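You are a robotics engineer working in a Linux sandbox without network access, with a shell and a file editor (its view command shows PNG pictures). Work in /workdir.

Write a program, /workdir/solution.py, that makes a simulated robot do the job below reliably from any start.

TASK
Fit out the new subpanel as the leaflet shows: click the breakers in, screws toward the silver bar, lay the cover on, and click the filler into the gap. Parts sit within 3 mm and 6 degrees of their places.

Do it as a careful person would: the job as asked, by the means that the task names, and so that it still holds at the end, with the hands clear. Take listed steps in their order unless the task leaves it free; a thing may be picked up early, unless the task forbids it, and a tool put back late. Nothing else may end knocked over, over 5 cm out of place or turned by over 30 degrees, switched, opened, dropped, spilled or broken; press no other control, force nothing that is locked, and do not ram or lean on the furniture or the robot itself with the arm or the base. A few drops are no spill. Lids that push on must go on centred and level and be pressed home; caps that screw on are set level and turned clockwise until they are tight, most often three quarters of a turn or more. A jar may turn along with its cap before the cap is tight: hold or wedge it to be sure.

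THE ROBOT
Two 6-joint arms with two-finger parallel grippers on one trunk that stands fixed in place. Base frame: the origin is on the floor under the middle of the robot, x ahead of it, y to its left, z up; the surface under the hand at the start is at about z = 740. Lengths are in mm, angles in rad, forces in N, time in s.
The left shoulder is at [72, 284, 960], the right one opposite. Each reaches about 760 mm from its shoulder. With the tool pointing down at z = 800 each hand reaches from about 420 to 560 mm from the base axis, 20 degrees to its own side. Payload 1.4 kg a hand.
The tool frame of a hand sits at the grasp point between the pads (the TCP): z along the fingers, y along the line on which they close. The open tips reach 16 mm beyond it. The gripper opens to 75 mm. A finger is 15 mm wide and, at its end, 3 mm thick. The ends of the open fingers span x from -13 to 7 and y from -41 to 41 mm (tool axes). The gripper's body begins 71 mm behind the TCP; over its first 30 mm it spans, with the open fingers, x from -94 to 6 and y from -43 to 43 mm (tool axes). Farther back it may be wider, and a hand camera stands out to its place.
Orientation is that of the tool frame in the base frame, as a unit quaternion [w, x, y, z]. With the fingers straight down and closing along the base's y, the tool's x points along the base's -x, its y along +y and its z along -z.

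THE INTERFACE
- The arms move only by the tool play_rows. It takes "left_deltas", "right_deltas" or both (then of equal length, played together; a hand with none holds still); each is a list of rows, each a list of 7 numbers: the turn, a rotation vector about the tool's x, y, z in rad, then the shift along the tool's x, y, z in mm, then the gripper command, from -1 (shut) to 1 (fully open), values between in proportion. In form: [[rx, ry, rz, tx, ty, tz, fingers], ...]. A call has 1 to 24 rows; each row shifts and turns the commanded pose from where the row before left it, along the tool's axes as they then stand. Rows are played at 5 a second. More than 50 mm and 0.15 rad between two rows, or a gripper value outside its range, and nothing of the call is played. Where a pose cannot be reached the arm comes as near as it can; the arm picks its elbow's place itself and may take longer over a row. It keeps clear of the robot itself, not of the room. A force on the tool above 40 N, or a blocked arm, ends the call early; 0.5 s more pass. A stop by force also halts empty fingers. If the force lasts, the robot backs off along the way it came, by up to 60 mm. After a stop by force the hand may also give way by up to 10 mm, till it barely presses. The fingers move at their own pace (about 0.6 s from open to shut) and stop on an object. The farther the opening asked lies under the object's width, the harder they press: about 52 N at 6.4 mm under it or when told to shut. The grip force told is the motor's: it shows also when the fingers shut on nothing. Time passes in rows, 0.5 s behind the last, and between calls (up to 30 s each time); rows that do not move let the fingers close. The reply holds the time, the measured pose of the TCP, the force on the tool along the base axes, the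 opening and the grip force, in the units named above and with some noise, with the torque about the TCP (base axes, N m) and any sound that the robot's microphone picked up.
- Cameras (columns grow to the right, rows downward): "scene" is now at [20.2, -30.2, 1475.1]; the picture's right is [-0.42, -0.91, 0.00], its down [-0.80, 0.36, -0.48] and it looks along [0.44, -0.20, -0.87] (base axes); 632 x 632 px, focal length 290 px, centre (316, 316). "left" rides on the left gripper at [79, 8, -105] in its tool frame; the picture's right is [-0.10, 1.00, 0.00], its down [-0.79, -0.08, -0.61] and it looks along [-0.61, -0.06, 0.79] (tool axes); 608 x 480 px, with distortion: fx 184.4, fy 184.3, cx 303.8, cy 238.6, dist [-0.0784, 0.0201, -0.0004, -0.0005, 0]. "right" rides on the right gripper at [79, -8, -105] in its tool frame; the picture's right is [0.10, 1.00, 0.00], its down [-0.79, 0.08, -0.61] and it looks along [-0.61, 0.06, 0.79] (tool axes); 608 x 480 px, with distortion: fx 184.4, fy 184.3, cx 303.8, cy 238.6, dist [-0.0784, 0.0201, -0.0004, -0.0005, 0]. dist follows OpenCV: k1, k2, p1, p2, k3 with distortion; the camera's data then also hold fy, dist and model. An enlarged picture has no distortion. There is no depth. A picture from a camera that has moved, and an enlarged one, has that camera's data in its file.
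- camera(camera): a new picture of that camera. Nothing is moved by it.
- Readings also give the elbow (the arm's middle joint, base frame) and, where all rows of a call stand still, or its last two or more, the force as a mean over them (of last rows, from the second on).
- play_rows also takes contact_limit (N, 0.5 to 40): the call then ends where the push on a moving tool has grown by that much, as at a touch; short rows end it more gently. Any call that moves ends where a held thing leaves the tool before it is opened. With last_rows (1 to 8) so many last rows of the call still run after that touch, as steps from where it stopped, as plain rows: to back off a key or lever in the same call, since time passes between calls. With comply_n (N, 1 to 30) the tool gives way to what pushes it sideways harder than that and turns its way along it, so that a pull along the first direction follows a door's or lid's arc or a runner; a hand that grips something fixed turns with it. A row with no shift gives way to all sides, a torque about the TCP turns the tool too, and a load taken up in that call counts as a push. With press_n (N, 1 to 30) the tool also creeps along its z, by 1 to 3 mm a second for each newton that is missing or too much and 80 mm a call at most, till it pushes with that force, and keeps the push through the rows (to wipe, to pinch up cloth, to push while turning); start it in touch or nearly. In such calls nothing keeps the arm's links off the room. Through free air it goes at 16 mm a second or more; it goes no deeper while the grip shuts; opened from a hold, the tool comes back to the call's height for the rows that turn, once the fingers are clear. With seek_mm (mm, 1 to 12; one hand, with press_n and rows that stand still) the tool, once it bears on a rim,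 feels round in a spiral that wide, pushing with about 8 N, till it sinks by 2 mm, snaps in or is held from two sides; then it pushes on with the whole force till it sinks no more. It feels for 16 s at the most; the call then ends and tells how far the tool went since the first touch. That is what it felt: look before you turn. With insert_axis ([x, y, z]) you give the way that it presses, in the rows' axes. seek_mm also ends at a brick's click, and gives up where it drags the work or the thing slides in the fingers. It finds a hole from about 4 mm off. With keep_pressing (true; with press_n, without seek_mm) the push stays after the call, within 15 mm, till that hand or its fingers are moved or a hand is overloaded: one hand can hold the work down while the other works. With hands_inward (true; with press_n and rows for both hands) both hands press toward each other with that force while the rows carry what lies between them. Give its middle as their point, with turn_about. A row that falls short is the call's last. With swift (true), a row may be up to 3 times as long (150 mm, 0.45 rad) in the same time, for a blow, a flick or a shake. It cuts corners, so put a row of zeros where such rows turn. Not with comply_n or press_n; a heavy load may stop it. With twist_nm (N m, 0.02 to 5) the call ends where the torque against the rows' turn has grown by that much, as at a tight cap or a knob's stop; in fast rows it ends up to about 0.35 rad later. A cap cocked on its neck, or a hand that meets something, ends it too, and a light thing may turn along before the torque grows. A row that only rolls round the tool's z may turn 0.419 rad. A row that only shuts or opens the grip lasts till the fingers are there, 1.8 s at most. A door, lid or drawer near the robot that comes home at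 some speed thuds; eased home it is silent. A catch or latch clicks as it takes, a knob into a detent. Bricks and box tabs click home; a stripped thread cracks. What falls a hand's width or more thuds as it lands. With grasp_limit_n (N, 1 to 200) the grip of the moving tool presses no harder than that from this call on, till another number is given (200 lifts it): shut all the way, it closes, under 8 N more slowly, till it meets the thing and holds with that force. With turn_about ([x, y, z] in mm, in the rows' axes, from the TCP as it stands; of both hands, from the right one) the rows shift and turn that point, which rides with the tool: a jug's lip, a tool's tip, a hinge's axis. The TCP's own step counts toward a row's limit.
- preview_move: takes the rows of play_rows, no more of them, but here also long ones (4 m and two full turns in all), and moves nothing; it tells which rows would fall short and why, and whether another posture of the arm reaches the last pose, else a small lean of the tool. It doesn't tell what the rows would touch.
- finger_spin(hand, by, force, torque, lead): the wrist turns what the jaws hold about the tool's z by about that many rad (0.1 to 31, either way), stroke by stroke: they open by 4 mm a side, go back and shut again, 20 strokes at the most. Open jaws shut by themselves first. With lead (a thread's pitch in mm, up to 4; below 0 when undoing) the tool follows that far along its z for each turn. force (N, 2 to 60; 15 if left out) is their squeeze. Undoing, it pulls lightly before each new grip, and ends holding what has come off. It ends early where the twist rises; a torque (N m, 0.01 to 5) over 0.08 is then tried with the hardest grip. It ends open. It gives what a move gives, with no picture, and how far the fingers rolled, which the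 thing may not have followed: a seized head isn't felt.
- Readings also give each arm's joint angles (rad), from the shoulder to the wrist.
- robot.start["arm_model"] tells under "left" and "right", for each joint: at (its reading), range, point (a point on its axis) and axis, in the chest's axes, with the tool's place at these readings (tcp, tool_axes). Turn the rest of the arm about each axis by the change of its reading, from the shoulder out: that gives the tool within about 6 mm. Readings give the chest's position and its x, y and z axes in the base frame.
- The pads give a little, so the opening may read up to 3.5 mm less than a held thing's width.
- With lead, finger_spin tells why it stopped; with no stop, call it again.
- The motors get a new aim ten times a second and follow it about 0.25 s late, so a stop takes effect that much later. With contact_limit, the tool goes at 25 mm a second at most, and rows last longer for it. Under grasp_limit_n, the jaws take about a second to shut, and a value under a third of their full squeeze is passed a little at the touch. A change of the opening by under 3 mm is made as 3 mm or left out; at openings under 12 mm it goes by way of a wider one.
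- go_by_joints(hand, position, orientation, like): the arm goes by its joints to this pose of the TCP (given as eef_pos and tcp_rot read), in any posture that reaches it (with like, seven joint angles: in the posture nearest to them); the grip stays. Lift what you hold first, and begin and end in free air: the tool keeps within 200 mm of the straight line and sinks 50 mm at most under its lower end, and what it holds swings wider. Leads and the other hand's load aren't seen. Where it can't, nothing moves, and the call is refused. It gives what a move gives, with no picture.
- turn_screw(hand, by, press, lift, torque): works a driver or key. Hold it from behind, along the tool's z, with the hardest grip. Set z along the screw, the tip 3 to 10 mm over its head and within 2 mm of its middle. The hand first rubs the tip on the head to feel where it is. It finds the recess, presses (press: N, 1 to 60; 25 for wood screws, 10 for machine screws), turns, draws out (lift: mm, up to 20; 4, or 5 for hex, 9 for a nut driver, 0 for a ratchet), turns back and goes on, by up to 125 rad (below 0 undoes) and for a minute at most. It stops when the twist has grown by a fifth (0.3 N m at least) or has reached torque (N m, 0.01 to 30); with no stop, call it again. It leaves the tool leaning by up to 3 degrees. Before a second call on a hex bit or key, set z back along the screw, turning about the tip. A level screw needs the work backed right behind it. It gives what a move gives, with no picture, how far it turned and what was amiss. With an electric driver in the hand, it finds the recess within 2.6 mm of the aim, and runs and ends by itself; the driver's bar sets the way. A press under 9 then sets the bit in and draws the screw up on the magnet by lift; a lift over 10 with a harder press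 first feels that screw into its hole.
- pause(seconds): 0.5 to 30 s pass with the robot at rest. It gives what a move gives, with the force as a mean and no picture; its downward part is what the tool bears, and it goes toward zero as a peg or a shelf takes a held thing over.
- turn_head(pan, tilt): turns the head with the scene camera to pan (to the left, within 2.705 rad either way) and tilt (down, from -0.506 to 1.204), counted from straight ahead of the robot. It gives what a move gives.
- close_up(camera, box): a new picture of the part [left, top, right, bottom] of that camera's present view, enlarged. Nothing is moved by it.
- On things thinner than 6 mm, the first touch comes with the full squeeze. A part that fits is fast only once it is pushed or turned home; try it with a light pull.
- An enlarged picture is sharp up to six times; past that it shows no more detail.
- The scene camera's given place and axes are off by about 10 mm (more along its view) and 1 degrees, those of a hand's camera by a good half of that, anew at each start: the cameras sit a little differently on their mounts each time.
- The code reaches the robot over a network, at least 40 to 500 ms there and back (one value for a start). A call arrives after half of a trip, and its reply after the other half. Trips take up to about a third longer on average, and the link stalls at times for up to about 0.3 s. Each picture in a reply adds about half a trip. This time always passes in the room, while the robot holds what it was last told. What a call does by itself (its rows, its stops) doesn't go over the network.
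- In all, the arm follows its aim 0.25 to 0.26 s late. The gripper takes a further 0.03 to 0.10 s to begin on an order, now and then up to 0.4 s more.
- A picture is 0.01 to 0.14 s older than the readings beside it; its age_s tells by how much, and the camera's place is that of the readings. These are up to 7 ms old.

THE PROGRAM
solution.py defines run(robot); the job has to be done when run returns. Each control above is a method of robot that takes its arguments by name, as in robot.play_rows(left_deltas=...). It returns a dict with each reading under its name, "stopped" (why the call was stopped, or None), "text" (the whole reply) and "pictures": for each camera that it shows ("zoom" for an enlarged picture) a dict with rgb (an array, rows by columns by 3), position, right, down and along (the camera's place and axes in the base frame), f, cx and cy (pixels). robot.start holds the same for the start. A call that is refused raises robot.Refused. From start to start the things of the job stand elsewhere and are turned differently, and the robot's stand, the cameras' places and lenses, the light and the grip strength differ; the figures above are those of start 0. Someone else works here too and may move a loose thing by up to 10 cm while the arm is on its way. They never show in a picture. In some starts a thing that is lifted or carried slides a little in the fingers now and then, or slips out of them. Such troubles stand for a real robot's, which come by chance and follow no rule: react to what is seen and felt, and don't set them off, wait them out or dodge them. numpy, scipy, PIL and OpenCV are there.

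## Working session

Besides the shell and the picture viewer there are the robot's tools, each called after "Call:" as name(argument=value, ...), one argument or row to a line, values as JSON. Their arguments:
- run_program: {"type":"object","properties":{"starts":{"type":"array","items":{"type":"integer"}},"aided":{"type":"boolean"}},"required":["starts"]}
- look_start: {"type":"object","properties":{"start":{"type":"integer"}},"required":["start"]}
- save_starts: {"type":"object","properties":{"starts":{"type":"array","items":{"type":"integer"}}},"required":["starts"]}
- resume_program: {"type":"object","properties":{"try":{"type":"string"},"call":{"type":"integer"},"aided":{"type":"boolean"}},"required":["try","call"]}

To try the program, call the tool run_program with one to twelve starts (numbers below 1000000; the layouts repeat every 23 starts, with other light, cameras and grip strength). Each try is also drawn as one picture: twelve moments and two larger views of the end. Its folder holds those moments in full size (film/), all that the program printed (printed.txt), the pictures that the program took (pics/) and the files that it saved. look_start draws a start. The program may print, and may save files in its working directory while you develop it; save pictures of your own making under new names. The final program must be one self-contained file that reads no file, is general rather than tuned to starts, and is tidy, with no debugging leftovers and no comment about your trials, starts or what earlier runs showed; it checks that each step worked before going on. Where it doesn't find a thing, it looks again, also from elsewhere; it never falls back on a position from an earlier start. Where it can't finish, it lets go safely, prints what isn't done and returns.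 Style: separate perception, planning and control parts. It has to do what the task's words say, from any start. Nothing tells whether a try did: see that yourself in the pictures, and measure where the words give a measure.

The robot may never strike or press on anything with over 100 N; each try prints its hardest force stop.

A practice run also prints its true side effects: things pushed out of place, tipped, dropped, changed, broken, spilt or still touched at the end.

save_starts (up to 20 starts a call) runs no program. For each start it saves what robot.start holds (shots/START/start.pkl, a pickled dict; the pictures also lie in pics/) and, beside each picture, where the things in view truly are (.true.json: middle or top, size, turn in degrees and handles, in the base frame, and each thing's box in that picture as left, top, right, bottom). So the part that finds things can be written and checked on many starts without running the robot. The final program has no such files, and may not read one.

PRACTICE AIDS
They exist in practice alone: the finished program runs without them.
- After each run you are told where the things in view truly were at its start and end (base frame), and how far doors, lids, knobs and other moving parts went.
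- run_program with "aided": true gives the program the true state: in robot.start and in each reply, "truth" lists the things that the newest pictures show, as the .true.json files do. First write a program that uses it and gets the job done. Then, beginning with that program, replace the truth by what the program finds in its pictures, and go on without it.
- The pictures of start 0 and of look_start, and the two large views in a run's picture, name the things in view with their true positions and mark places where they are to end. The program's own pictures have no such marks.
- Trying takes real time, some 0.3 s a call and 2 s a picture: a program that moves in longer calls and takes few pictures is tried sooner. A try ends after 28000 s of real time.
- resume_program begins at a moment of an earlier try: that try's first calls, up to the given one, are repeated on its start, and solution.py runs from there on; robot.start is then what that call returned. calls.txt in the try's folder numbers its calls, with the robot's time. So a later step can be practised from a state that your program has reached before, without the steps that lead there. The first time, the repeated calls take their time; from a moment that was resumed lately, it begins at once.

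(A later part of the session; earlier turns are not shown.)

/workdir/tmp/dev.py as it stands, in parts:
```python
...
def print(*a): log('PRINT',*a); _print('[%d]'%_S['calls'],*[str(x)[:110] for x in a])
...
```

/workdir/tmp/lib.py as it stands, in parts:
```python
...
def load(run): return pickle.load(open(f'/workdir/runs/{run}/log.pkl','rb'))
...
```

View /workdir/runs/031_start3/film.png

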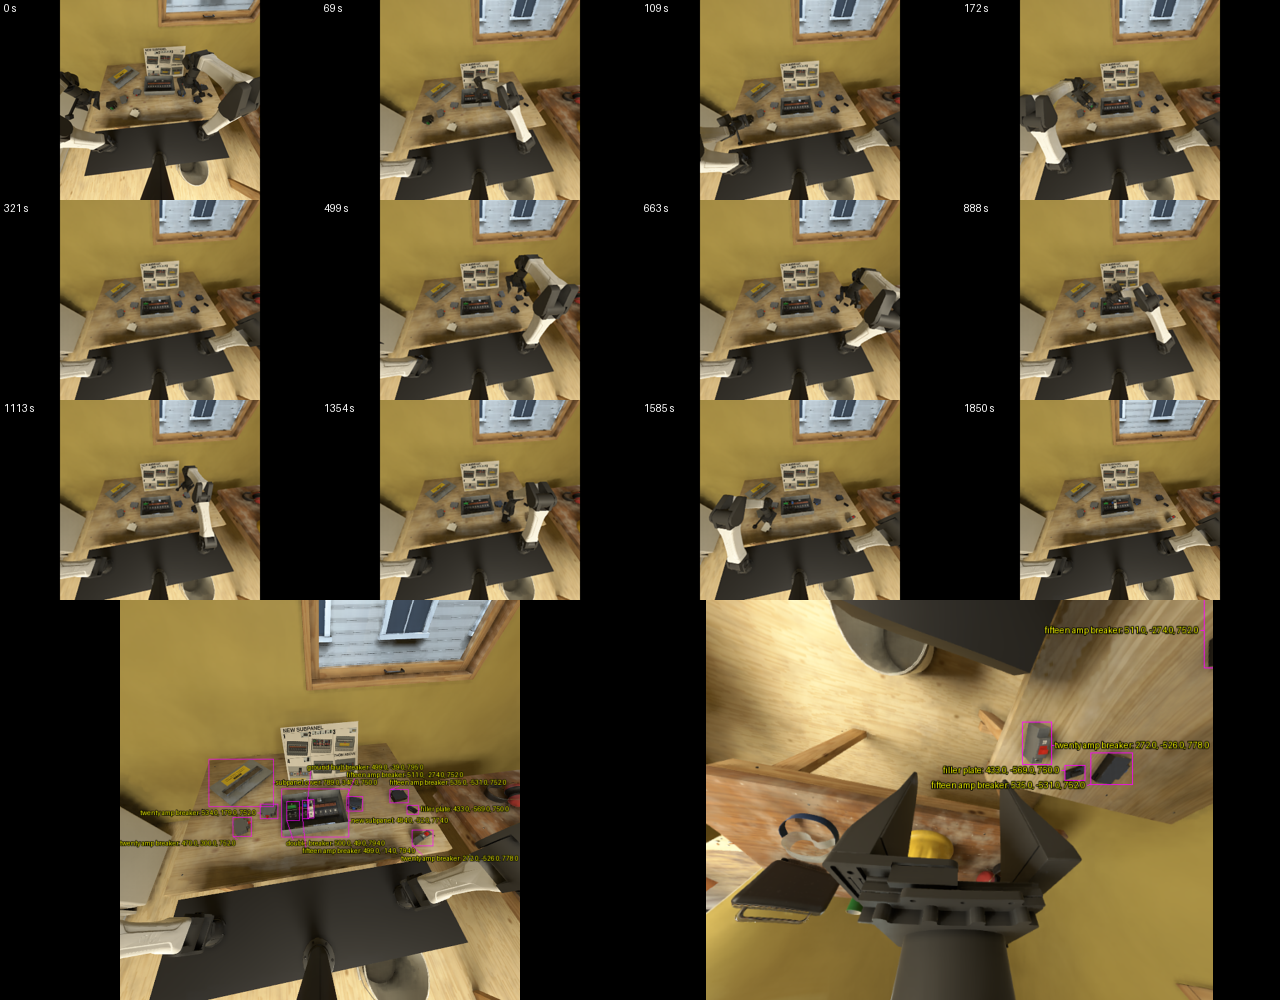

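```bash
cd /workdir && ls runs/031_start*/h*.pkl | wc -l; cat > tmp/hl.py <<'E'
import pickle,glob,sys,numpy as np
np.set_printoptions(precision=2,suppress=True,linewidth=200)
for f in sorted(glob.glob('runs/%s/h*.pkl'%sys.argv[1])):
    d=pickle.load(open(f,'rb'))
    t=[x for x in d['truth'] if d['kind'].split()[0] in x['name']]
    print(f[5:],d['kind'],d['point'].round(),'| '+'; '.join('%s y%.0f t%.0f'%(np.round(x['centre']).astype(int),x['yaw'],x['tilt']) for x in t if x['centre'][2]>756 or len(t)==1))
E
python tmp/hl.py '031_start*' | cut -c1-200
```

```text
65
031_start3/h018.pkl double [499.  52. 785.] | [496  52 795] y-93 t0
031_start3/h040.pkl double [478. -43. 785.] | [496  52 795] y-93 t0
031_start3/h071.pkl double [499.  52. 785.] | [496  52 795] y-93 t0
031_start3/h097.pkl double [479. -43. 785.] | [496  52 795] y-93 t0
031_start3/h123.pkl double [499.  52. 785.] | [496  52 795] y-93 t0
031_start3/h147.pkl double [479. -43. 785.] | [496  52 795] y-93 t0
031_start3/h178.pkl twenty [496.  11. 785.] | [419  12 787] y-92 t138
031_start3/h209.pkl fifteen [504. -10. 785.] | [499 -60 776] y0 t90
031_start3/h260.pkl ground fault [502. -42. 785.] | [499 -39 795] y-92 t0
031_start3/h280.pkl ground fault [381.  57. 785.] | [499 -39 795] y-92 t0
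031_start5/h024.pkl twenty [ 566. -228.  785.] | [ 570 -233  795] y-10 t0
031_start5/h052.pkl twenty [ 451. -225.  785.] | [ 570 -233  795] y-10 t0
031_start5/h132.pkl fifteen [ 543. -227.  785.] | [ 548 -247  823] y-9 t11
031_start5/h156.pkl fifteen [ 452. -227.  785.] | [ 548 -247  823] y-9 t11
031_start5/h191.pkl ground fault [520. 181. 785.] | [521 178 752] y-147 t90
031_start5/h203.pkl ground fault [518. 181. 785.] | [521 178 752] y-147 t90
031_start5/h211.pkl fifteen [515. 180. 785.] | [ 539 -296  807] y-11 t34; [ 280 -671  778] y0 t0
031_start5/h220.pkl fifteen [513. 179. 785.] | [ 539 -296  807] y-11 t34; [ 280 -671  778] y0 t0
031_start5/h230.pkl ground fault [511. 178. 785.] | [521 178 752] y-147 t90
031_start8/h018.pkl twenty [ 453. -170.  785.] | [ 457 -179  794] y5 t0
031_start8/h082.pkl fifteen [ 427. -174.  785.] | [ 381 -186  776] y-87 t90; [ 457 -178  795] y5 t0
031_start8/h127.pkl twenty [ 372. -217.  785.] | [ 372 -214  801] y5 t13; [ 482 -176  794] y5 t0
031_start8/h137.pkl fifteen [ 482. -376.  785.] | [ 432 -181  794] y5 t0; [ 458 -178  795] y5 t0
031_start8/h146.pkl fifteen [ 481. -375.  785.] | [ 432 -181  794] y5 t0; [ 458 -178  795] y5 t0
031_start9/h028.pkl double [456.  17. 785.] | [444  21 795] y-85 t0
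031_start9/h054.pkl double [ 439. -136.  785.] | [444  21 795] y-85 t0
031_start9/h080.pkl double [446. -75. 785.] | [444  21 795] y-85 t0
031_start9/h1003.pkl double [463. -75. 785.] | [466  21 795] y-87 t0
031_start9/h1028.pkl double [ 446. -136.  785.] | [466  21 795] y-87 t0
031_start9/h1057.pkl double [ 454. -137.  785.] | [466  21 795] y-87 t0
031_start9/h106.pkl double [ 439. -136.  785.] | [444  21 795] y-85 t0
031_start9/h132.pkl double [446. -75. 785.] | [444  21 795] y-85 t0
031_start9/h156.pkl double [ 439. -136.  785.] | [444  21 795] y-85 t0
031_start9/h179.pkl double [446. -75. 785.] | [444  21 795] y-85 t0
031_start9/h221.pkl double [ 439. -136.  785.] | [444  21 795] y-85 t0
031_start9/h249.pkl double [446. -75. 785.] | [444  21 795] y-85 t0
031_start9/h275.pkl twenty [458. -17. 785.] | [448 -16 795] y-86 t0
031_start9/h303.pkl twenty [446. -75. 785.] | [448 -16 795] y-86 t0
031_start9/h349.pkl double [ 439. -136.  785.] | [445  22 795] y-85 t0
031_start9/h376.pkl double [446. -75. 785.] | [445  22 795] y-85 t0
031_start9/h410.pkl double [ 439. -136.  785.] | [444  22 795] y-86 t0
031_start9/h441.pkl double [461.  29. 785.] | [444  22 795] y-86 t0
031_start9/h470.pkl double [447. -75. 785.] | [444  22 795] y-86 t0
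031_start9/h500.pkl double [461.  29. 785.] | [445  22 795] y-86 t0
031_start9/h528.pkl double [447. -75. 785.] | [445  22 795] y-86 t0
031_start9/h554.pkl fifteen [465. -52. 785.] | [450 -41 795] y-86 t0; [ 395 -468  778] y60 t0
031_start9/h573.pkl double [461.  29. 785.] | [445  22 795] y-86 t0
031_start9/h600.pkl double [447. -75. 785.] | [445  22 795] y-86 t0
031_start9/h628.pkl twenty [332.   5. 785.] | [448 -16 795] y-86 t0; [ 261 -293  778] y100 t0
031_start9/h643.pkl double [461.  29. 785.] | [445  22 795] y-86 t0
031_start9/h662.pkl twenty [ 426. -137.  785.] | [448 -16 795] y-86 t0; [ 261 -293  778] y100 t0
031_start9/h673.pkl double [461.  27. 785.] | [445  22 795] y-86 t0
031_start9/h701.pkl double [446. -75. 785.] | [445  22 795] y-86 t0
031_start9/h731.pkl double [461.  27. 785.] | [445  22 795] y-86 t0
031_start9/h759.pkl double [446. -75. 785.] | [445  22 795] y-86 t0
031_start9/h787.pkl twenty [ 412. -137.  785.] | [448 -16 795] y-86 t0; [ 261 -293  778] y100 t0
031_start9/h815.pkl twenty [446. -75. 785.] | [448 -16 795] y-86 t0; [ 261 -293  778] y100 t0
031_start9/h826.pkl double [461.  27. 785.] | [445  22 795] y-86 t0
031_start9/h854.pkl double [446. -75. 785.] | [445  22 795] y-86 t0
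031_start9/h882.pkl twenty [ 421. -134.  785.] | [448 -16 795] y-86 t0; [ 261 -293  778] y100 t0
031_start9/h895.pkl double [461.  27. 785.] | [445  22 795] y-86 t0
031_start9/h905.pkl twenty [456. -11. 785.] | [448 -16 795] y-86 t0; [ 261 -293  778] y100 t0
031_start9/h917.pkl double [461.  28. 785.] | [445  22 795] y-86 t0
031_start9/h945.pkl double [446. -75. 785.] | [445  22 795] y-86 t0
031_start9/h975.pkl double [461.  28. 785.] | [466  21 795] y-87 t0
```

```bash
cd /workdir && for s in 8 9; do echo == $s; grep -E "DROP|hunt|choose|PRINT|look_for_fallen|STEP|  pick|set_down|install|  push|  drag|heard" runs/031_start$s/log.txt | cut -c1-170 | head -72; done
```

```text
== 8
[0 0] STEP prepare real 0
[29 57] STEP make_panel_handy real 60
[29 57] STEP fit_breaker10 real 62
[29 57]   pick right twenty H/231 [ 370.6 -367.   752.6]
[43 74]   set_down right [270.   30.5 752.6] [1. 0. 0.]
[57 91]   pick left twenty N+45/171 [269.5  31.8 752.6]
[74 121]   set_down left [315.  165.5 777.5] [0. 0. 1.]
[89 143]   pick right twenty N-58/130 [314.2 163.6 777.5]
[106 169]   install right twenty N-58/130
[108 174]   DROP twenty [-28.1  -0.8 138.2]
[109 176]    ! right None ['heard: thud'] [1.1, 0.2, -1.0] 52.1
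[109 176] PRINT Setback: dropped twenty
[121 184]   look_for_fallen twenty [ 453.4 -170.4  963.3]
[123 184]     hunt #18 66s 0.74 [ 450. -167.  806.] up[0. 0. 1.] 0.77 [ 396. -103.  827.] up[ 0.2  0.1 -1. ] 0.67 [ 373. -175.  819.] up[ 0.3 -1.  -0.1]
[127 232]     choose True [ 454.4 -168.3  799.9] [ 0. -0.  1.] True
[127 232]   pick right twenty N-58/130 [ 457.1 -169.6  794.8]
[141 251]   install right twenty N-58/130
[169 276]    ! right None ['heard: snap'] [-7.4, -2.5, 18.2] 41.3
[173 282] STEP secure real 274
[173 282] STEP fit_breaker9 real 274
[173 282]   pick right fifteen N-45/171 [ 300.5 -595.2  752.6]
[177 290]   pick right fifteen N+45/171 [ 299.4 -597.   752.6]
[188 300]   set_down right [ 270.  -509.5  777.5] [0. 0. 1.]
[205 320]   pick right fifteen N-58/130 [ 267.9 -509.6  777.5]
[217 335]   install right fifteen N-58/130
[231 353]   DROP fifteen (np.float64(-2.5), 16)
[232 355] PRINT Setback: dropped fifteen
[248 380]   pick right fifteen H/231 [ 451.2 -507.   752.6]
[262 396] PRINT Setback: the fifteen slipped out of the fingers
[273 404]   pick right fifteen H/231 [ 451.7 -508.   752.6]
[288 426]   set_down right [315.  165.5 752.6] [1. 0. 0.]
[301 446]   pick left fifteen N+45/171 [315.6 166.  752.6]
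[318 480]   set_down left [315.  165.5 777.5] [0. 0. 1.]
[334 500]   pick right fifteen N-58/130 [313.1 165.5 777.5]
[351 525]   install right fifteen N-58/130
[379 556] PRINT Setback: the fifteen does not go into its seat
[392 568]   install right fifteen N-58/130
[423 606] PRINT Setback: the fifteen does not go into its seat
[423 606] STEP fit_breaker8 real 511
[436 616]   install right fifteen N-58/130
[441 627]   DROP fifteen (0, 85)
[442 629] PRINT Setback: dropped fifteen
[454 637]   look_for_fallen fifteen [ 426.9 -174.5  912.6]
[456 637]     hunt #82 57s 0.76 [ 382. -180.  774.] up[1.  0.2 0. ] 0.71 [ 471. -365.  774.] up[1.  0.  0.1] 0.78 [ 398. -105.  821.] up[ 0.2  0.1 -1. ]
[460 681]     choose True [ 381.5 -179.8  774. ] [1.  0.2 0. ] True
[460 681]   pick right fifteen H/231 [ 380.8 -179.3  775.1]
[475 702]   set_down right [ 270.  -689.5  752.6] [1. 0. 0.]
[486 718]   pick right fifteen N+45/171 [ 271.7 -694.   752.6]
[497 732]   set_down right [ 270.  -689.5  777.5] [0. 0. 1.]
[514 753]   pick right fifteen N+0/139 [ 271.5 -691.6  777.5]
[525 764]   install right fifteen N+0/139
[554 795]    ! right None ['heard: snap'] [0.5, 0.1, 17.2] 41.3
[558 800] STEP secure real 707
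[558 800] STEP fit_breaker6 real 707
[558 800]   pick right twenty H/145 [459.6  -6.5 752.6]
[568 813]   set_down right [ 270.  -689.5  752.6] [1. 0. 0.]
[581 833]   pick right twenty N+45/171 [ 270.9 -691.1  752.6]
[594 849]   set_down right [ 270.  -689.5  777.5] [0. 0. 1.]
[597 854] PRINT Setback: the twenty slipped out of the fingers
[609 863]   pick right twenty N+45/171 [ 261.  -689.3  752.6]
[623 885]   set_down right [ 270.  -689.5  777.5] [0. 0. 1.]
[639 904]   pick right twenty N+0/139 [ 270.9 -693.3  777.5]
[651 917]   install right twenty N+0/139
[653 923]   DROP twenty [-10.3 -38.5 132.1]
[654 924]    ! right None ['heard: thud'] [2.1, 1.3, 1.0] 52.1
[654 924] PRINT Setback: dropped twenty
[666 932]   look_for_fallen twenty [ 372.1 -217.2  956.8]
[668 932]     hunt #127 47s 0.70 [ 471. -366.  772.] up[1.  0.  0.1] 0.79 [ 235. -111.  860.] up[ 0.2  0.4 -0.9] 0.79 [ 238. -112.  853.] up[ 0.2  0.3 -0.9]
[671 972]     choose True [ 470.8 -365.9  772. ] [1.  0.  0.1] True
[671 972] PRINT Setback: cannot get a good hold of the fifteen
[683 981]   look_for_fallen fifteen [ 482.2 -375.5  752.6]
[685 981]     hunt #137 54s 0.67 [ 469. -364.  774.] up[1.  0.  0.1] 0.71 [ 353. -284.  801.] up[ 0.4  0.3 -0.9] 0.70 [ 357. -282.  803.] up[ 0.4  0.3 -0.9]
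== 9
[0 0] STEP prepare real 0
[26 61] STEP make_panel_handy real 64
[26 61]   pick right fifteen N+45/171 [414.1  28.  752.6]
[40 81]   set_down right [ 270.  -506.2  777.5] [0. 0. 1.]
[56 105]   pick right fifteen N+45/171 [ 481.6 -282.7  752.6]
[67 123]   set_down right [ 405.  -461.2  777.5] [0. 0. 1.]
[85 146]   push right panel [602.4 -53.3 774.5] -> [473.3 -68.3 774.5] at [  0.2 -86.1  58.1]
[111 186]   pushed to [473.9 -65.1 774.5] -84
[111 186]   push left panel [473.9 -65.1 774.5] -> [443.6 -76.6 774.5] at [ 21.6 -87.8  58.8]
[136 224]   pushed to [446.6 -74.9 774.5] -85
[136 224] STEP fit_breaker1.5 real 166
[136 224]   pick right double N+45/204 [436.2 248.7 765.2]
[155 258]   install right double N+45/204
[166 275]   DROP double (0, 42)
[167 278] PRINT Setback: dropped double
[179 289]   look_for_fallen double [456.1  16.8 868.2]
[181 289]     hunt #28 64s 0.60 [420.  26. 820.] up[-0.  -0.4  0.9] 0.66 [430. -40. 809.] up[ 0.5 -0.3 -0.8] 0.64 [ 439. -132.  808.] up[ 0.5 -0.3 -0.8]
[186 346]     choose False [464.5  30.  800. ] [-0.   0.4  0.9] True
[193 362]     choose True [417.9 -37.7 817.1] [ 0.4  0.  -0.9] True
[196 366]     choose True [ 441.4 -136.8  802.3] [ 0.5 -0.2 -0.9] True
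[196 366]   pick left double H/358 [ 439.  -135.8  808.9]
[201 393] PRINT Setback: the double is not where it was
[213 404]   look_for_fallen double [ 439.  -135.8  808.9]
[215 404]     hunt #54 53s 0.64 [460.  29. 809.] up[-0.   0.4  0.9] 0.79 [420. -37. 815.] up[ 0.4 -0.  -0.9] 0.65 [478.  31. 806.] up[-0.   0.5 -0.9]
[219 455]     choose True [462.6  29.2 801.3] [-0.   0.4  0.9] True
[225 470]     choose True [432.3 -35.7 802.2] [ 0.5 -0.  -0.9] True
[231 485]     choose False [477.8  31.  806.1] [-0.   0.5 -0.9] True
[231 485]   look_for_fallen double [446.2 -75.  774.5]
[236 494]     hunt #80 47s 0.63 [458.  28. 812.] up[0.  0.4 0.9] 0.78 [420. -37. 815.] up[ 0.4 -0.  -0.9] 0.54 [450.  37. 824.] up[-0.4  0.5  0.8]
[240 530]     choose True [461.1  28.1 804. ] [0.  0.4 0.9] True
[247 546]     choose True [427.4 -39.7 809.4] [ 0.5  0.1 -0.9] True
[253 560]     choose False [479.   28.8 804.6] [ 0.   0.5 -0.9] True
[293 678] PRINT Setback: the next part is not to be seen
[303 685]   look_for_fallen double [ 439.  -135.8  808.9]
[305 685]     hunt #106 62s 0.64 [461.  29. 808.] up[-0.   0.4  0.9] 0.67 [432. -41. 806.] up[ 0.5 -0.4 -0.8] 0.65 [477.  31. 807.] up[-0.   0.5 -0.9]
[310 739]     choose True [466.4  29.6 797.2] [-0.   0.4  0.9] True
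[317 755]     choose True [432.4 -35.8 802.6] [ 0.5 -0.  -0.9] True
[323 770]     choose False [477.1  30.6 807.1] [-0.   0.5 -0.9] True
[323 770]   look_for_fallen double [446.1 -75.2 774.5]
[327 779]     hunt #132 63s 0.63 [457.  28. 814.] up[0.  0.4 0.9] 0.58 [426.  26. 812.] up[-0.  -0.4  0.9] 0.68 [430. -41. 810.] up[ 0.5 -0.3 -0.8]
[331 815]     choose False [478.2  28.7 805.8] [ 0.   0.5 -0.9] True
[334 819]     choose False [465.7  29.5 798.9] [-0.   0.4  0.9] True
[340 834]     choose True [433.  -53.5 804.3] [ 0.5  0.6 -0.6] True
[378 945] PRINT Setback: the next part is not to be seen
[378 945] STEP fit_breaker3 real 946
[390 954]   look_for_fallen double [ 439.  -135.8  808.9]
[392 954]     hunt #156 79s 0.64 [461.  28. 808.] up[0.  0.4 0.9] 0.55 [468.  38. 836.] up[ 0.3 -0.6  0.7] 0.65 [402.  23. 807.] up[-0.  1.  0.]
[397 1010]     choose True [463.1  29.1 800.5] [-0.   0.4  0.9] True
[400 1015]     choose False [477.8  30.8 806.1] [-0.   0.5 -0.9] True
[403 1019]     choose False [407.7  23.8 798.3] [-0.  1. -0.] True
[403 1019]   look_for_fallen double [446.1 -75.2 774.5]
[408 1029]     hunt #179 64s 0.63 [460.  29. 809.] up[-0.   0.4  0.9] 0.63 [460.  29. 809.] up[-0.   0.4  0.9] 0.68 [432. -41. 807.] up[ 0.5 -0.3 -0.8]
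[413 1067]     choose True [465.2  30.  798.6] [-0.   0.4  0.9] True
[416 1071]     choose True [467.   29.9 796.3] [-0.   0.4  0.9] True
[423 1087]     choose True [432.5 -47.8 804.2] [ 0.5 -0.2 -0.9] True
[460 1194]   pick left twenty H/231 [350.4 427.1 752.6]
[471 1211]   set_down left [315.  213.8 752.6] [1. 0. 0.]
[482 1227]   pick right twenty N+45/171 [313.8 216.3 752.6]
[498 1257]   install right twenty N+45/171
[516 1283]   DROP twenty (0.0, 16)
[517 1285] PRINT Setback: dropped twenty
[529 1294]   look_for_fallen double [ 439.  -135.8  808.9]
[531 1294]     hunt #221 56s 0.63 [449.  14. 829.] up[0.4 0.5 0.8] 0.63 [449.  14. 829.] up[0.4 0.5 0.8] 0.69 [461.  28. 809.] up[-0.   0.4  0.9]
[535 1350]     choose True [460.2  27.8 805.7] [0.  0.4 0.9] True
[538 1354]     choose True [460.4  28.6 808.8] [-0.   0.4  0.9] True
[541 1358]     choose True [461.6  28.5 803.6] [-0.   0.4  0.9] True
[541 1358]   look_for_fallen double [446.3 -75.4 774.5]
[545 1367]     hunt #249 53s 0.64 [452.  14. 824.] up[0.4 0.5 0.8] 0.69 [456.  27. 816.] up[0.  0.4 0.9] 0.67 [403.  23. 806.] up[-0.  1.  0.]
[549 1403]     choose True [427.6  26.  808.4] [-0.   0.4 -0.9] True
[552 1407]     choose True [461.1  27.9 804.2] [0.  0.4 0.9] True
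[555 1410]     choose False [403.1  22.9 805.9] [-0.  1.  0.] True
[555 1410]   look_for_fallen twenty [457.8 -17.1 837.5]
```

```bash
cd /workdir && cat tmp/sv.py && cat src/c_track.py
```

```text
exec(open('/workdir/tmp/lib.py').read())
def pic(path):
    d=json.load(open(path[:-4]+'.json')); d['rgb']=np.array(Image.open(path).convert('RGB')); return d
def surveys(run):
    fs=sorted(glob.glob(f'/workdir/runs/{run}/pics/*_zoom.png'),key=lambda f:int(f.split('/')[-1].split('_')[0]))
    hs=[f for f in fs if json.load(open(f[:-4]+'.json'))['position'][2]>1400]
    return [hs[k:k+8] for k in range(0,len(hs),8)]
if __name__=='__main__':
    plan=plan_view([View(pic(f)) for f in surveys(sys.argv[1])[int(sys.argv[2])]])
    Image.fromarray(cv2.resize(gam(plan.rgb,.75),None,fx=.7,fy=.7,interpolation=cv2.INTER_AREA)).save('/workdir/tmp/a.png')
# ======================================================================================
# Perception: pictures, shapes and the fitting of a shape's edges to a picture
# ======================================================================================

EDGE_WORTH = 0.15


class View:
    """A picture and the camera that took it."""

    def __init__(self, picture, T=None):
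        self.rgb = picture["rgb"]
        self.height, self.width = self.rgb.shape[:2]
        self.f = np.array([picture["f"], picture.get("fy", picture["f"])], float)
        self.centre = np.array([picture["cx"], picture["cy"]], float) - 0.5
        self.dist = np.array(picture.get("dist", np.zeros(5)), float)
        u, _, vt = np.linalg.svd(np.stack([picture[k] for k in ("right", "down", "along")], 1))
        self.told = pose(u @ vt, picture["position"])
        self.T = self.told if T is None else T
        self.tone = cv2.GaussianBlur(np.log(self.rgb.astype(np.float32) + 24), (0, 0), 0.7)

    def pixels(self, local):
        """Pixels of points given in the camera's own frame."""
        xy = local[..., :2] / np.maximum(local[..., 2:], 1e-3)
        if self.dist.any():
            k1, k2, p1, p2, _ = self.dist
            x, y = xy[..., 0], xy[..., 1]
            r2 = x * x + y * y
            scale = 1 + k1 * r2 + k2 * r2 * r2
            xy = np.stack([x * scale + 2 * p1 * x * y + p2 * (r2 + 2 * x * x),
                           y * scale + p1 * (r2 + 2 * y * y) + 2 * p2 * x * y], -1)
        return xy * self.f + self.centre

    def project(self, points):
        return self.pixels(apply(inv(self.T), points))

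    def inside(self, pixels, margin=2):
        return ((pixels >= margin) & (pixels <= np.array([self.width, self.height]) - 1 - margin)).all(-1)

    def on_plane(self, pixels, height):
        """Where the rays through undistorted pixels meet a level plane."""
        xy = (np.asarray(pixels, float) - self.centre) / self.f
        rays = np.concatenate([xy, np.ones_like(xy[..., :1])], -1) @ self.T[:3, :3].T
        return self.T[:3, 3] + rays * (height - self.T[2, 3]) / rays[..., 2:]

    def sample(self, image, pixels):
        flat = np.asarray(pixels, np.float32).reshape(-1, 2)
        rows = -(-len(flat) // 1024)
        grid = np.resize(flat, (max(rows, 1), 1024, 2))
        values = cv2.remap(image, grid, None, cv2.INTER_LINEAR, borderMode=cv2.BORDER_REPLICATE)
        values = values.reshape(grid.shape[0] * 1024, -1)[:len(flat)]
        return values.reshape(np.shape(pixels)[:-1] + image.shape[2:])


class Block:
    """A box with edges bevelled along x, y, z. Trust weighs its edges in a fit; at 0 it only hides."""

    def __init__(self, x, y, z, bevel=0.0, trust=1.0, frame=None):
        self.low, self.high = np.array([x, y, z], float).T
        self.bevel, self.trust = np.broadcast_to(bevel, 3), trust
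        self.frame = np.eye(4) if frame is None else frame
        self.middle = apply(self.frame, (self.low + self.high) / 2)
        self.half = (self.high - self.low) / 2
        self.axes = self.frame[:3, :3]

    def moved(self, T):
        return Block(*np.stack([self.low, self.high], 1), self.bevel, self.trust, T @ self.frame)

    def depth(self, points):
        """Signed distance of points from the box."""
        d = np.abs((points - self.middle) @ self.axes) - self.half
        return np.linalg.norm(np.maximum(d, 0), axis=-1) + np.minimum(d.max(-1), 0)

    def planes(self):
        normals = np.concatenate([self.axes.T, -self.axes.T])
        return np.column_stack([normals, normals @ self.middle + np.tile(self.half, 2)])

    def corners(self):
        signs = np.array([[a, b, c] for a in (-1, 1) for b in (-1, 1) for c in (-1, 1)])
        return self.middle + (signs * self.half) @ self.axes.T

    def skin(self, step, inset):
        """Points spread over the faces, and the normal at each."""
        points, normals = [], []
        for k, sign in itertools.product(range(3), (1, -1)):
            lines = [np.linspace(inset - h, h - inset, 2 + int(2 * h / step)) for h in self.half]
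            lines[k] = [sign * self.half[k]]
            points.append(np.stack(np.meshgrid(*lines), -1).reshape(-1, 3) @ self.axes.T + self.middle)
            normals.append(np.tile(sign * self.axes[:, k], (len(points[-1]), 1)))
        return np.concatenate(points), np.concatenate(normals)


def patch(x, y, z, tint=(0, 0, 0), trust=1.0, side=1):
    """The outline of a flat mark; the one of x, y, z that is a single number names its plane.

    The tint tells in which colours the mark outshines its ground, where that is known.
    """
    spans = [np.broadcast_to(np.array(v, float), 2) for v in (x, y, z)]
    flat = int(np.argmin([abs(s[1] - s[0]) for s in spans]))
    a, b = [(flat + 1) % 3, (flat + 2) % 3][::side]
    corners = np.zeros((4, 3))
    corners[:, flat] = spans[flat][0]
    corners[:, a], corners[:, b] = spans[a][[0, 1, 1, 0]], spans[b][[0, 0, 1, 1]]
    return [(corners[k], corners[(k + 1) % 4], side * np.eye(3)[flat], trust, unit(tint)) for k in range(4)]


class Shape:
    """A rigid thing made of blocks and marks, with points spread along its edges."""

    def __init__(self, blocks, marks=(), spacing=4.0):
        self.blocks, self.marks, self.spacing = blocks, list(marks), spacing
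        self.solids = np.array([b.planes() for b in blocks])
        self.corners = np.concatenate([b.corners() for b in blocks])
        self.middle = (self.corners.min(0) + self.corners.max(0)) / 2
        rows = []
        for block in blocks:
            if block.trust:
                rows += [row + (np.zeros(3),) for row in self.block_edges(block)]
        for start, end, normal, trust, tint in marks:
            rows += [(p, unit(end - start), normal, normal, 0, trust, tint) for p in self.spread(start, end)]
        self.plain = blocks[0].skin(0.3 * np.median(blocks[0].half), 0.5 * blocks[0].half.min())
        self.points, self.tangents, self.face_a, self.face_b, self.bevel, self.trust, self.tints = (
            np.array(column, float) for column in zip(*rows))

    def joined(self, other, T):
        """This shape with another fixed to it at pose T."""
        marks = [(*apply(T, [a, b]), T[:3, :3] @ normal, *rest) for a, b, normal, *rest in other.marks]
        return Shape(self.blocks + [b.moved(T) for b in other.blocks], self.marks + marks, self.spacing)

    def spread(self, start, end):
        count = max(1, round(np.linalg.norm(end - start) / self.spacing))
        return start + np.outer((np.arange(count) + 0.5) / count, end - start)

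    def depth(self, points):
        return np.min([b.depth(points) for b in self.blocks], 0)

    def block_edges(self, block):
        rows = []
        for k in range(3):
            i, j = (k + 1) % 3, (k + 2) % 3
            along = block.axes[:, k]
            if block.half[k] < 2:
                continue
            for a in (block.axes[:, i], -block.axes[:, i]):
                for b in (block.axes[:, j], -block.axes[:, j]):
                    middle = block.middle + a * block.half[i] + b * block.half[j]
                    points = self.spread(middle - along * block.half[k], middle + along * block.half[k])
                    beside_a, beside_b, beyond = (self.depth(points + 0.2 * d) < 0 for d in (a - b, b - a, a + b))
                    for p, sa, sb, sc in zip(points, beside_a, beside_b, beyond):
                        if not (sa or sb or sc):
                            rows.append((p, along, a, b, block.bevel[k], block.trust))
                        elif sc and sa != sb:
                            face = a if sb else b
                            rows.append((p + 0.05 * (face - (b if sb else a)), along, face, face, 0, 0.3 * block.trust))
        return rows

    def edges_seen(self, eye, solids=None):
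        """Indices, places and weights of the edge points that an eye in the shape's frame sees."""
        toward = unit(eye - self.points)
        a, b = np.sum(toward * self.face_a, 1), np.sum(toward * self.face_b, 1)
        front = np.maximum(a, b) > 0.03
        both = np.minimum(a, b) > 0.03
        share = np.where(both, 0.5, ((a > b) == (a + b > 0)).astype(float))[:, None]
        points = self.points - self.bevel[:, None] * (share * self.face_a + (1 - share) * self.face_b)
        index = np.flatnonzero(front)
        starts = (self.points + 0.15 * (self.face_a + self.face_b))[index]
        hidden = blocked(starts, eye, self.solids)
        if solids is not None and len(solids):
            hidden |= blocked(starts, eye, solids)
        index = index[~hidden]
        weights = self.trust * np.where(both & (self.bevel > 0), 0.5, 1.0)
        return index, points[index], weights[index]


def mismatch(shape, A, B):
    """How far a shape's corners at one pose lie from the nearest of them at another, at the most."""
    return np.linalg.norm(apply(A, shape.corners)[:, None] - apply(B, shape.corners), axis=-1).min(1).max()


def moved_solids(solids, T, grow=0.0):
    normals = solids[..., :3] @ T[:3, :3].T
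    return np.concatenate([normals, (solids[..., 3] + normals @ T[:3, 3] + grow)[..., None]], -1)


def blocked(points, eye, solids):
    """Whether the line from each point to the eye runs through one of the convex solids."""
    normals, offsets = solids[..., :3].astype(np.float32), solids[..., 3].astype(np.float32)
    out_start = np.einsum("skd,pd->psk", normals, points.astype(np.float32), optimize=True) - offsets
    out_eye = normals @ eye.astype(np.float32) - offsets
    change = out_start - out_eye
    t = out_start / np.where(np.abs(change) < 1e-6, 1e-6, change)
    enter = np.where(change > -1e-6, t, 0).max(-1)
    leave = np.where(change <= -1e-6, t, 1).min(-1)
    return (np.maximum(enter, 0) < np.minimum(leave, 1)).any(-1)


def face_pixels(view, shape, T, skin, solids):
    """The pixels of those points on a shape's faces that are seen."""
    points, normals = skin
    eye = apply(inv(T), view.T[:3, 3])
    points = (points + 0.2 * normals)[np.sum(normals * unit(eye - points), 1) > 0.15]
    seen = ~blocked(points, eye, shape.solids)
    if solids is not None and len(solids):
        seen &= ~blocked(apply(T, points), view.T[:3, 3], solids)
    pixels = view.project(apply(T, points[seen]))
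    return pixels[view.inside(pixels)]


def saturate(contrast):
    return contrast ** 2 / (contrast ** 2 + 0.14 ** 2)


class Edges:
    """The visible edge points of a shape at one pose, and the picture's edges across each."""

    def __init__(self, view, shape, T, reach, solids=None):
        self.view = view
        to_shape = inv(T)
        others = None if solids is None or not len(solids) else moved_solids(solids, to_shape)
        index, points, weights = shape.edges_seen(apply(to_shape, view.T[:3, 3]), others)
        local = inv(view.T) @ T
        here = apply(local, points)
        pixels = view.pixels(here)
        along = view.pixels(apply(local, points + 0.5 * shape.tangents[index])) - pixels
        length = 2 * shape.spacing * np.linalg.norm(along, axis=1)
        keep = (here[:, 2] > 25) & view.inside(pixels) & (length > 0.8)
        self.tints, self.points, self.pixels = shape.tints[index[keep]], points[keep], pixels[keep]
        self.weights = weights[keep] * np.minimum(length[keep] / 4, 1)
        self.along, self.length = unit(along[keep]), length[keep]
        self.across = self.along[:, ::-1] * [-1, 1]
        self.reach = reach

    def search(self, choices=4):
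        """Offsets (px) and strengths (0 to 1) of the strongest edges across each point."""
        steps = np.arange(-self.reach - 2, self.reach + 3, dtype=float)
        spread = np.linspace(-0.5, 0.5, 5) * np.clip(self.length, 3, 12)[:, None]
        grid = (self.pixels[:, None, None] + steps[:, None, None] * self.across[:, None, None]
                + spread[:, None, :, None] * self.along[:, None, None])
        profile = np.sort(self.view.sample(self.view.tone, grid), 2)[:, :, 1:-1].mean(2)
        slope = self.contrast(profile[:, :-2] - profile[:, 2:])
        left, middle, right = slope[:, :-2], slope[:, 1:-1], slope[:, 2:]
        peaks = np.where((middle > left) & (middle >= right), middle, 0)
        shift = 0.5 * (left - right) / np.minimum(left - 2 * middle + right, -1e-6)
        best = np.argsort(-peaks, 1)[:, :choices]
        offsets = np.take_along_axis(steps[2:-2] + np.clip(shift, -0.5, 0.5), best, 1)
        peaks = np.take_along_axis(peaks, best, 1)
        return offsets, saturate(peaks)

    def contrast(self, steps):
        """How much each point's steps in tone look like the edge expected there."""
        tinted = np.maximum(np.einsum("psc,pc->ps", steps, self.tints), 0)
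        return np.where(self.tints.any(1)[:, None], tinted, np.linalg.norm(steps, axis=-1))

    def ratings(self, poses):
        """The share of these points that lie on an edge of the picture, for each of some poses nearby."""
        pixels = np.stack([self.view.project(apply(T, self.points)) for T in poses], 1)
        side = lambda k: self.view.sample(self.view.tone, pixels + k * self.across[:, None])
        strength = saturate(self.contrast(side(-1) - side(1))) * self.view.inside(pixels)
        return self.weights @ strength / max(self.weights.sum(), 1e-9)

    def offsets(self, T):
        return np.sum((self.view.project(apply(T, self.points)) - self.pixels) * self.across, 1)


class Fit:
    """A fitted pose. Its score is the share of the shape's edges found; its quality needs that in every direction."""

    def __init__(self, T, step, information, score=0.0, least=0.0, sought=0.0):
        self.T, self.step, self.information, self.score = T, step, information, score
        self.merit = score - 0.004 * step @ step
        self.quality = min(score, 1.25 * least)
        self.evidence = (score - 0.35) * sought


def fit_shape(view, shape, T, freedom, reaches=(12, 5, 3), solids=None, pivot=None, prior=None):
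    """Refine a pose. The rows of freedom are the allowed shifts and turns, each one spread long."""
    prior = T if prior is None else prior
    pivot = apply(prior, shape.middle) if pivot is None else pivot
    place = lambda x: nudged(prior, x @ freedom, pivot)
    x = np.linalg.lstsq(freedom.T, twist_between(prior, T, pivot), rcond=None)[0]
    identity = np.eye(len(x))
    for reach in reaches:
        edges = Edges(view, shape, place(x), reach, solids)
        if edges.weights.sum() < 4:
            return Fit(prior, 0 * x, identity)
        found, strength = edges.search()
        J = np.stack([edges.offsets(place(x + 1e-2 * e)) / 1e-2 for e in identity], 1)
        weights = edges.weights * EDGE_WORTH
        start = x.copy()
        for width in np.geomspace(0.55 * reach, max(0.2 * reach, 0.7), 7):
            miss = found - (J @ (x - start))[:, None]
            belief = strength * np.exp(-0.5 * (miss / width) ** 2)
            share = belief / (belief.sum(1, keepdims=True) + 0.15) * weights[:, None] / min(width, 2) ** 2
            information = (J.T * share.sum(1)) @ J + identity
            x = x + np.linalg.solve(information, J.T @ (share * miss).sum(1) - x)
    miss = found - (J @ (x - start))[:, None]
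    support = (strength * np.exp(-0.5 * (miss / 1.3) ** 2)).max(1) * edges.weights
    met, sought = ((edges.across.T * w) @ edges.across for w in (support, edges.weights))
    least = np.linalg.eigvals(np.linalg.solve(sought + np.eye(2), met)).real.min()
    return Fit(place(x), x, information, support.sum() / edges.weights.sum(), least, edges.weights.sum())


def freedom(shift=(0, 0, 0), turn=(0, 0, 0), axes=np.eye(3)):
    """Allowed shifts (mm) along and turns (degrees) about the columns of axes."""
    shift, turn = np.broadcast_to(shift, 3), np.radians(np.broadcast_to(turn, 3))
    rows = [np.r_[s * a, 0, 0, 0] for s, a in zip(shift, axes.T) if s]
    return np.array(rows + [np.r_[0, 0, 0, t * a] for t, a in zip(turn, axes.T) if t])


class EdgeMaps:
    """A shrunk picture's edges sorted by direction, to try many poses of a shape quickly. The last map counts against any edge."""

    BINS = 12

    def __init__(self, view, shrink):
        self.view, self.shrink = view, shrink
        small = cv2.GaussianBlur(view.tone, (0, 0), 0.35 * shrink)[::shrink, ::shrink]
        dx, dy = cv2.Sobel(small, -1, 1, 0) / 4, cv2.Sobel(small, -1, 0, 1) / 4
        xx, yy, xy = (dx * dx).sum(2), (dy * dy).sum(2), (dx * dy).sum(2)
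        power = np.hypot(xx - yy, 2 * xy)
        direction = np.arctan2(2 * xy, xx - yy)
        strength = power / (power + 0.2 ** 2)
        shares = [np.maximum(np.cos(direction - 2 * np.pi * k / self.BINS), 0) ** 3 for k in range(self.BINS)]
        self.maps = np.array([cv2.GaussianBlur(strength * share, (0, 0), 0.8) for share in shares] + [-strength], np.float32)

    def erase(self, points):
        """Leave out the edges within the outline of some points."""
        mask = np.zeros(self.maps.shape[1:], np.uint8)
        outline = cv2.convexHull(np.round(self.view.project(points) / self.shrink).astype(np.int32))
        self.maps[:, cv2.fillConvexPoly(mask, outline, 1) > 0] = 0

    def best_shifts(self, shape, poses, span, solids=None, normal=None, plain=0.0):
        """Each pose, slid by up to span pixels to where it fits best, with its score; best first.

        With plain, edges within the shape's faces count against it by that weight.
        """
        view, n = self.view, int(np.ceil(span / self.shrink))
        padded = np.pad(self.maps, ((0, 0), (n, n + 1), (n, n + 1)))
        windows = np.lib.stride_tricks.sliding_window_view(padded, (2 * n + 1, 2 * n + 1), (1, 2))
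        results = []
        for T in poses:
            edges = Edges(view, shape, T, 0, solids)
            if edges.weights.sum() < 4:
                continue
            every = slice(None, None, 1 + len(edges.points) // 300)
            pixels, weights = edges.pixels[every], edges.weights[every] / edges.weights[every].sum()
            angle = np.arctan2(edges.across[every, 1], edges.across[every, 0])
            bins = np.round(angle / np.pi * self.BINS).astype(int) % self.BINS
            if plain:
                inner = face_pixels(view, shape, T, shape.plain, solids)
                pixels, bins = np.concatenate([pixels, inner]), np.r_[bins, [self.BINS] * len(inner)].astype(int)
                weights = np.r_[weights, [plain / (len(inner) + 1)] * len(inner)]
            column, row = np.round(pixels / self.shrink).astype(int).T
            scores = np.tensordot(weights.astype(np.float32), windows[bins, row, column], 1)
            dv, du = np.unravel_index(scores.argmax(), scores.shape)
            middle = apply(T, edges.points.mean(0))
            plane = view.T[:3, 2] if normal is None else normal
            sideways = np.linalg.svd(plane[None])[2][1:]
            per_mm = view.project(middle + sideways) - view.project(middle)
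            step = np.linalg.solve(per_mm.T, (np.array([du, dv]) - n) * self.shrink) @ sideways
            results.append((float(scores.max()), shifted(T, step)))
        return sorted(results, key=lambda r: -r[0])
```

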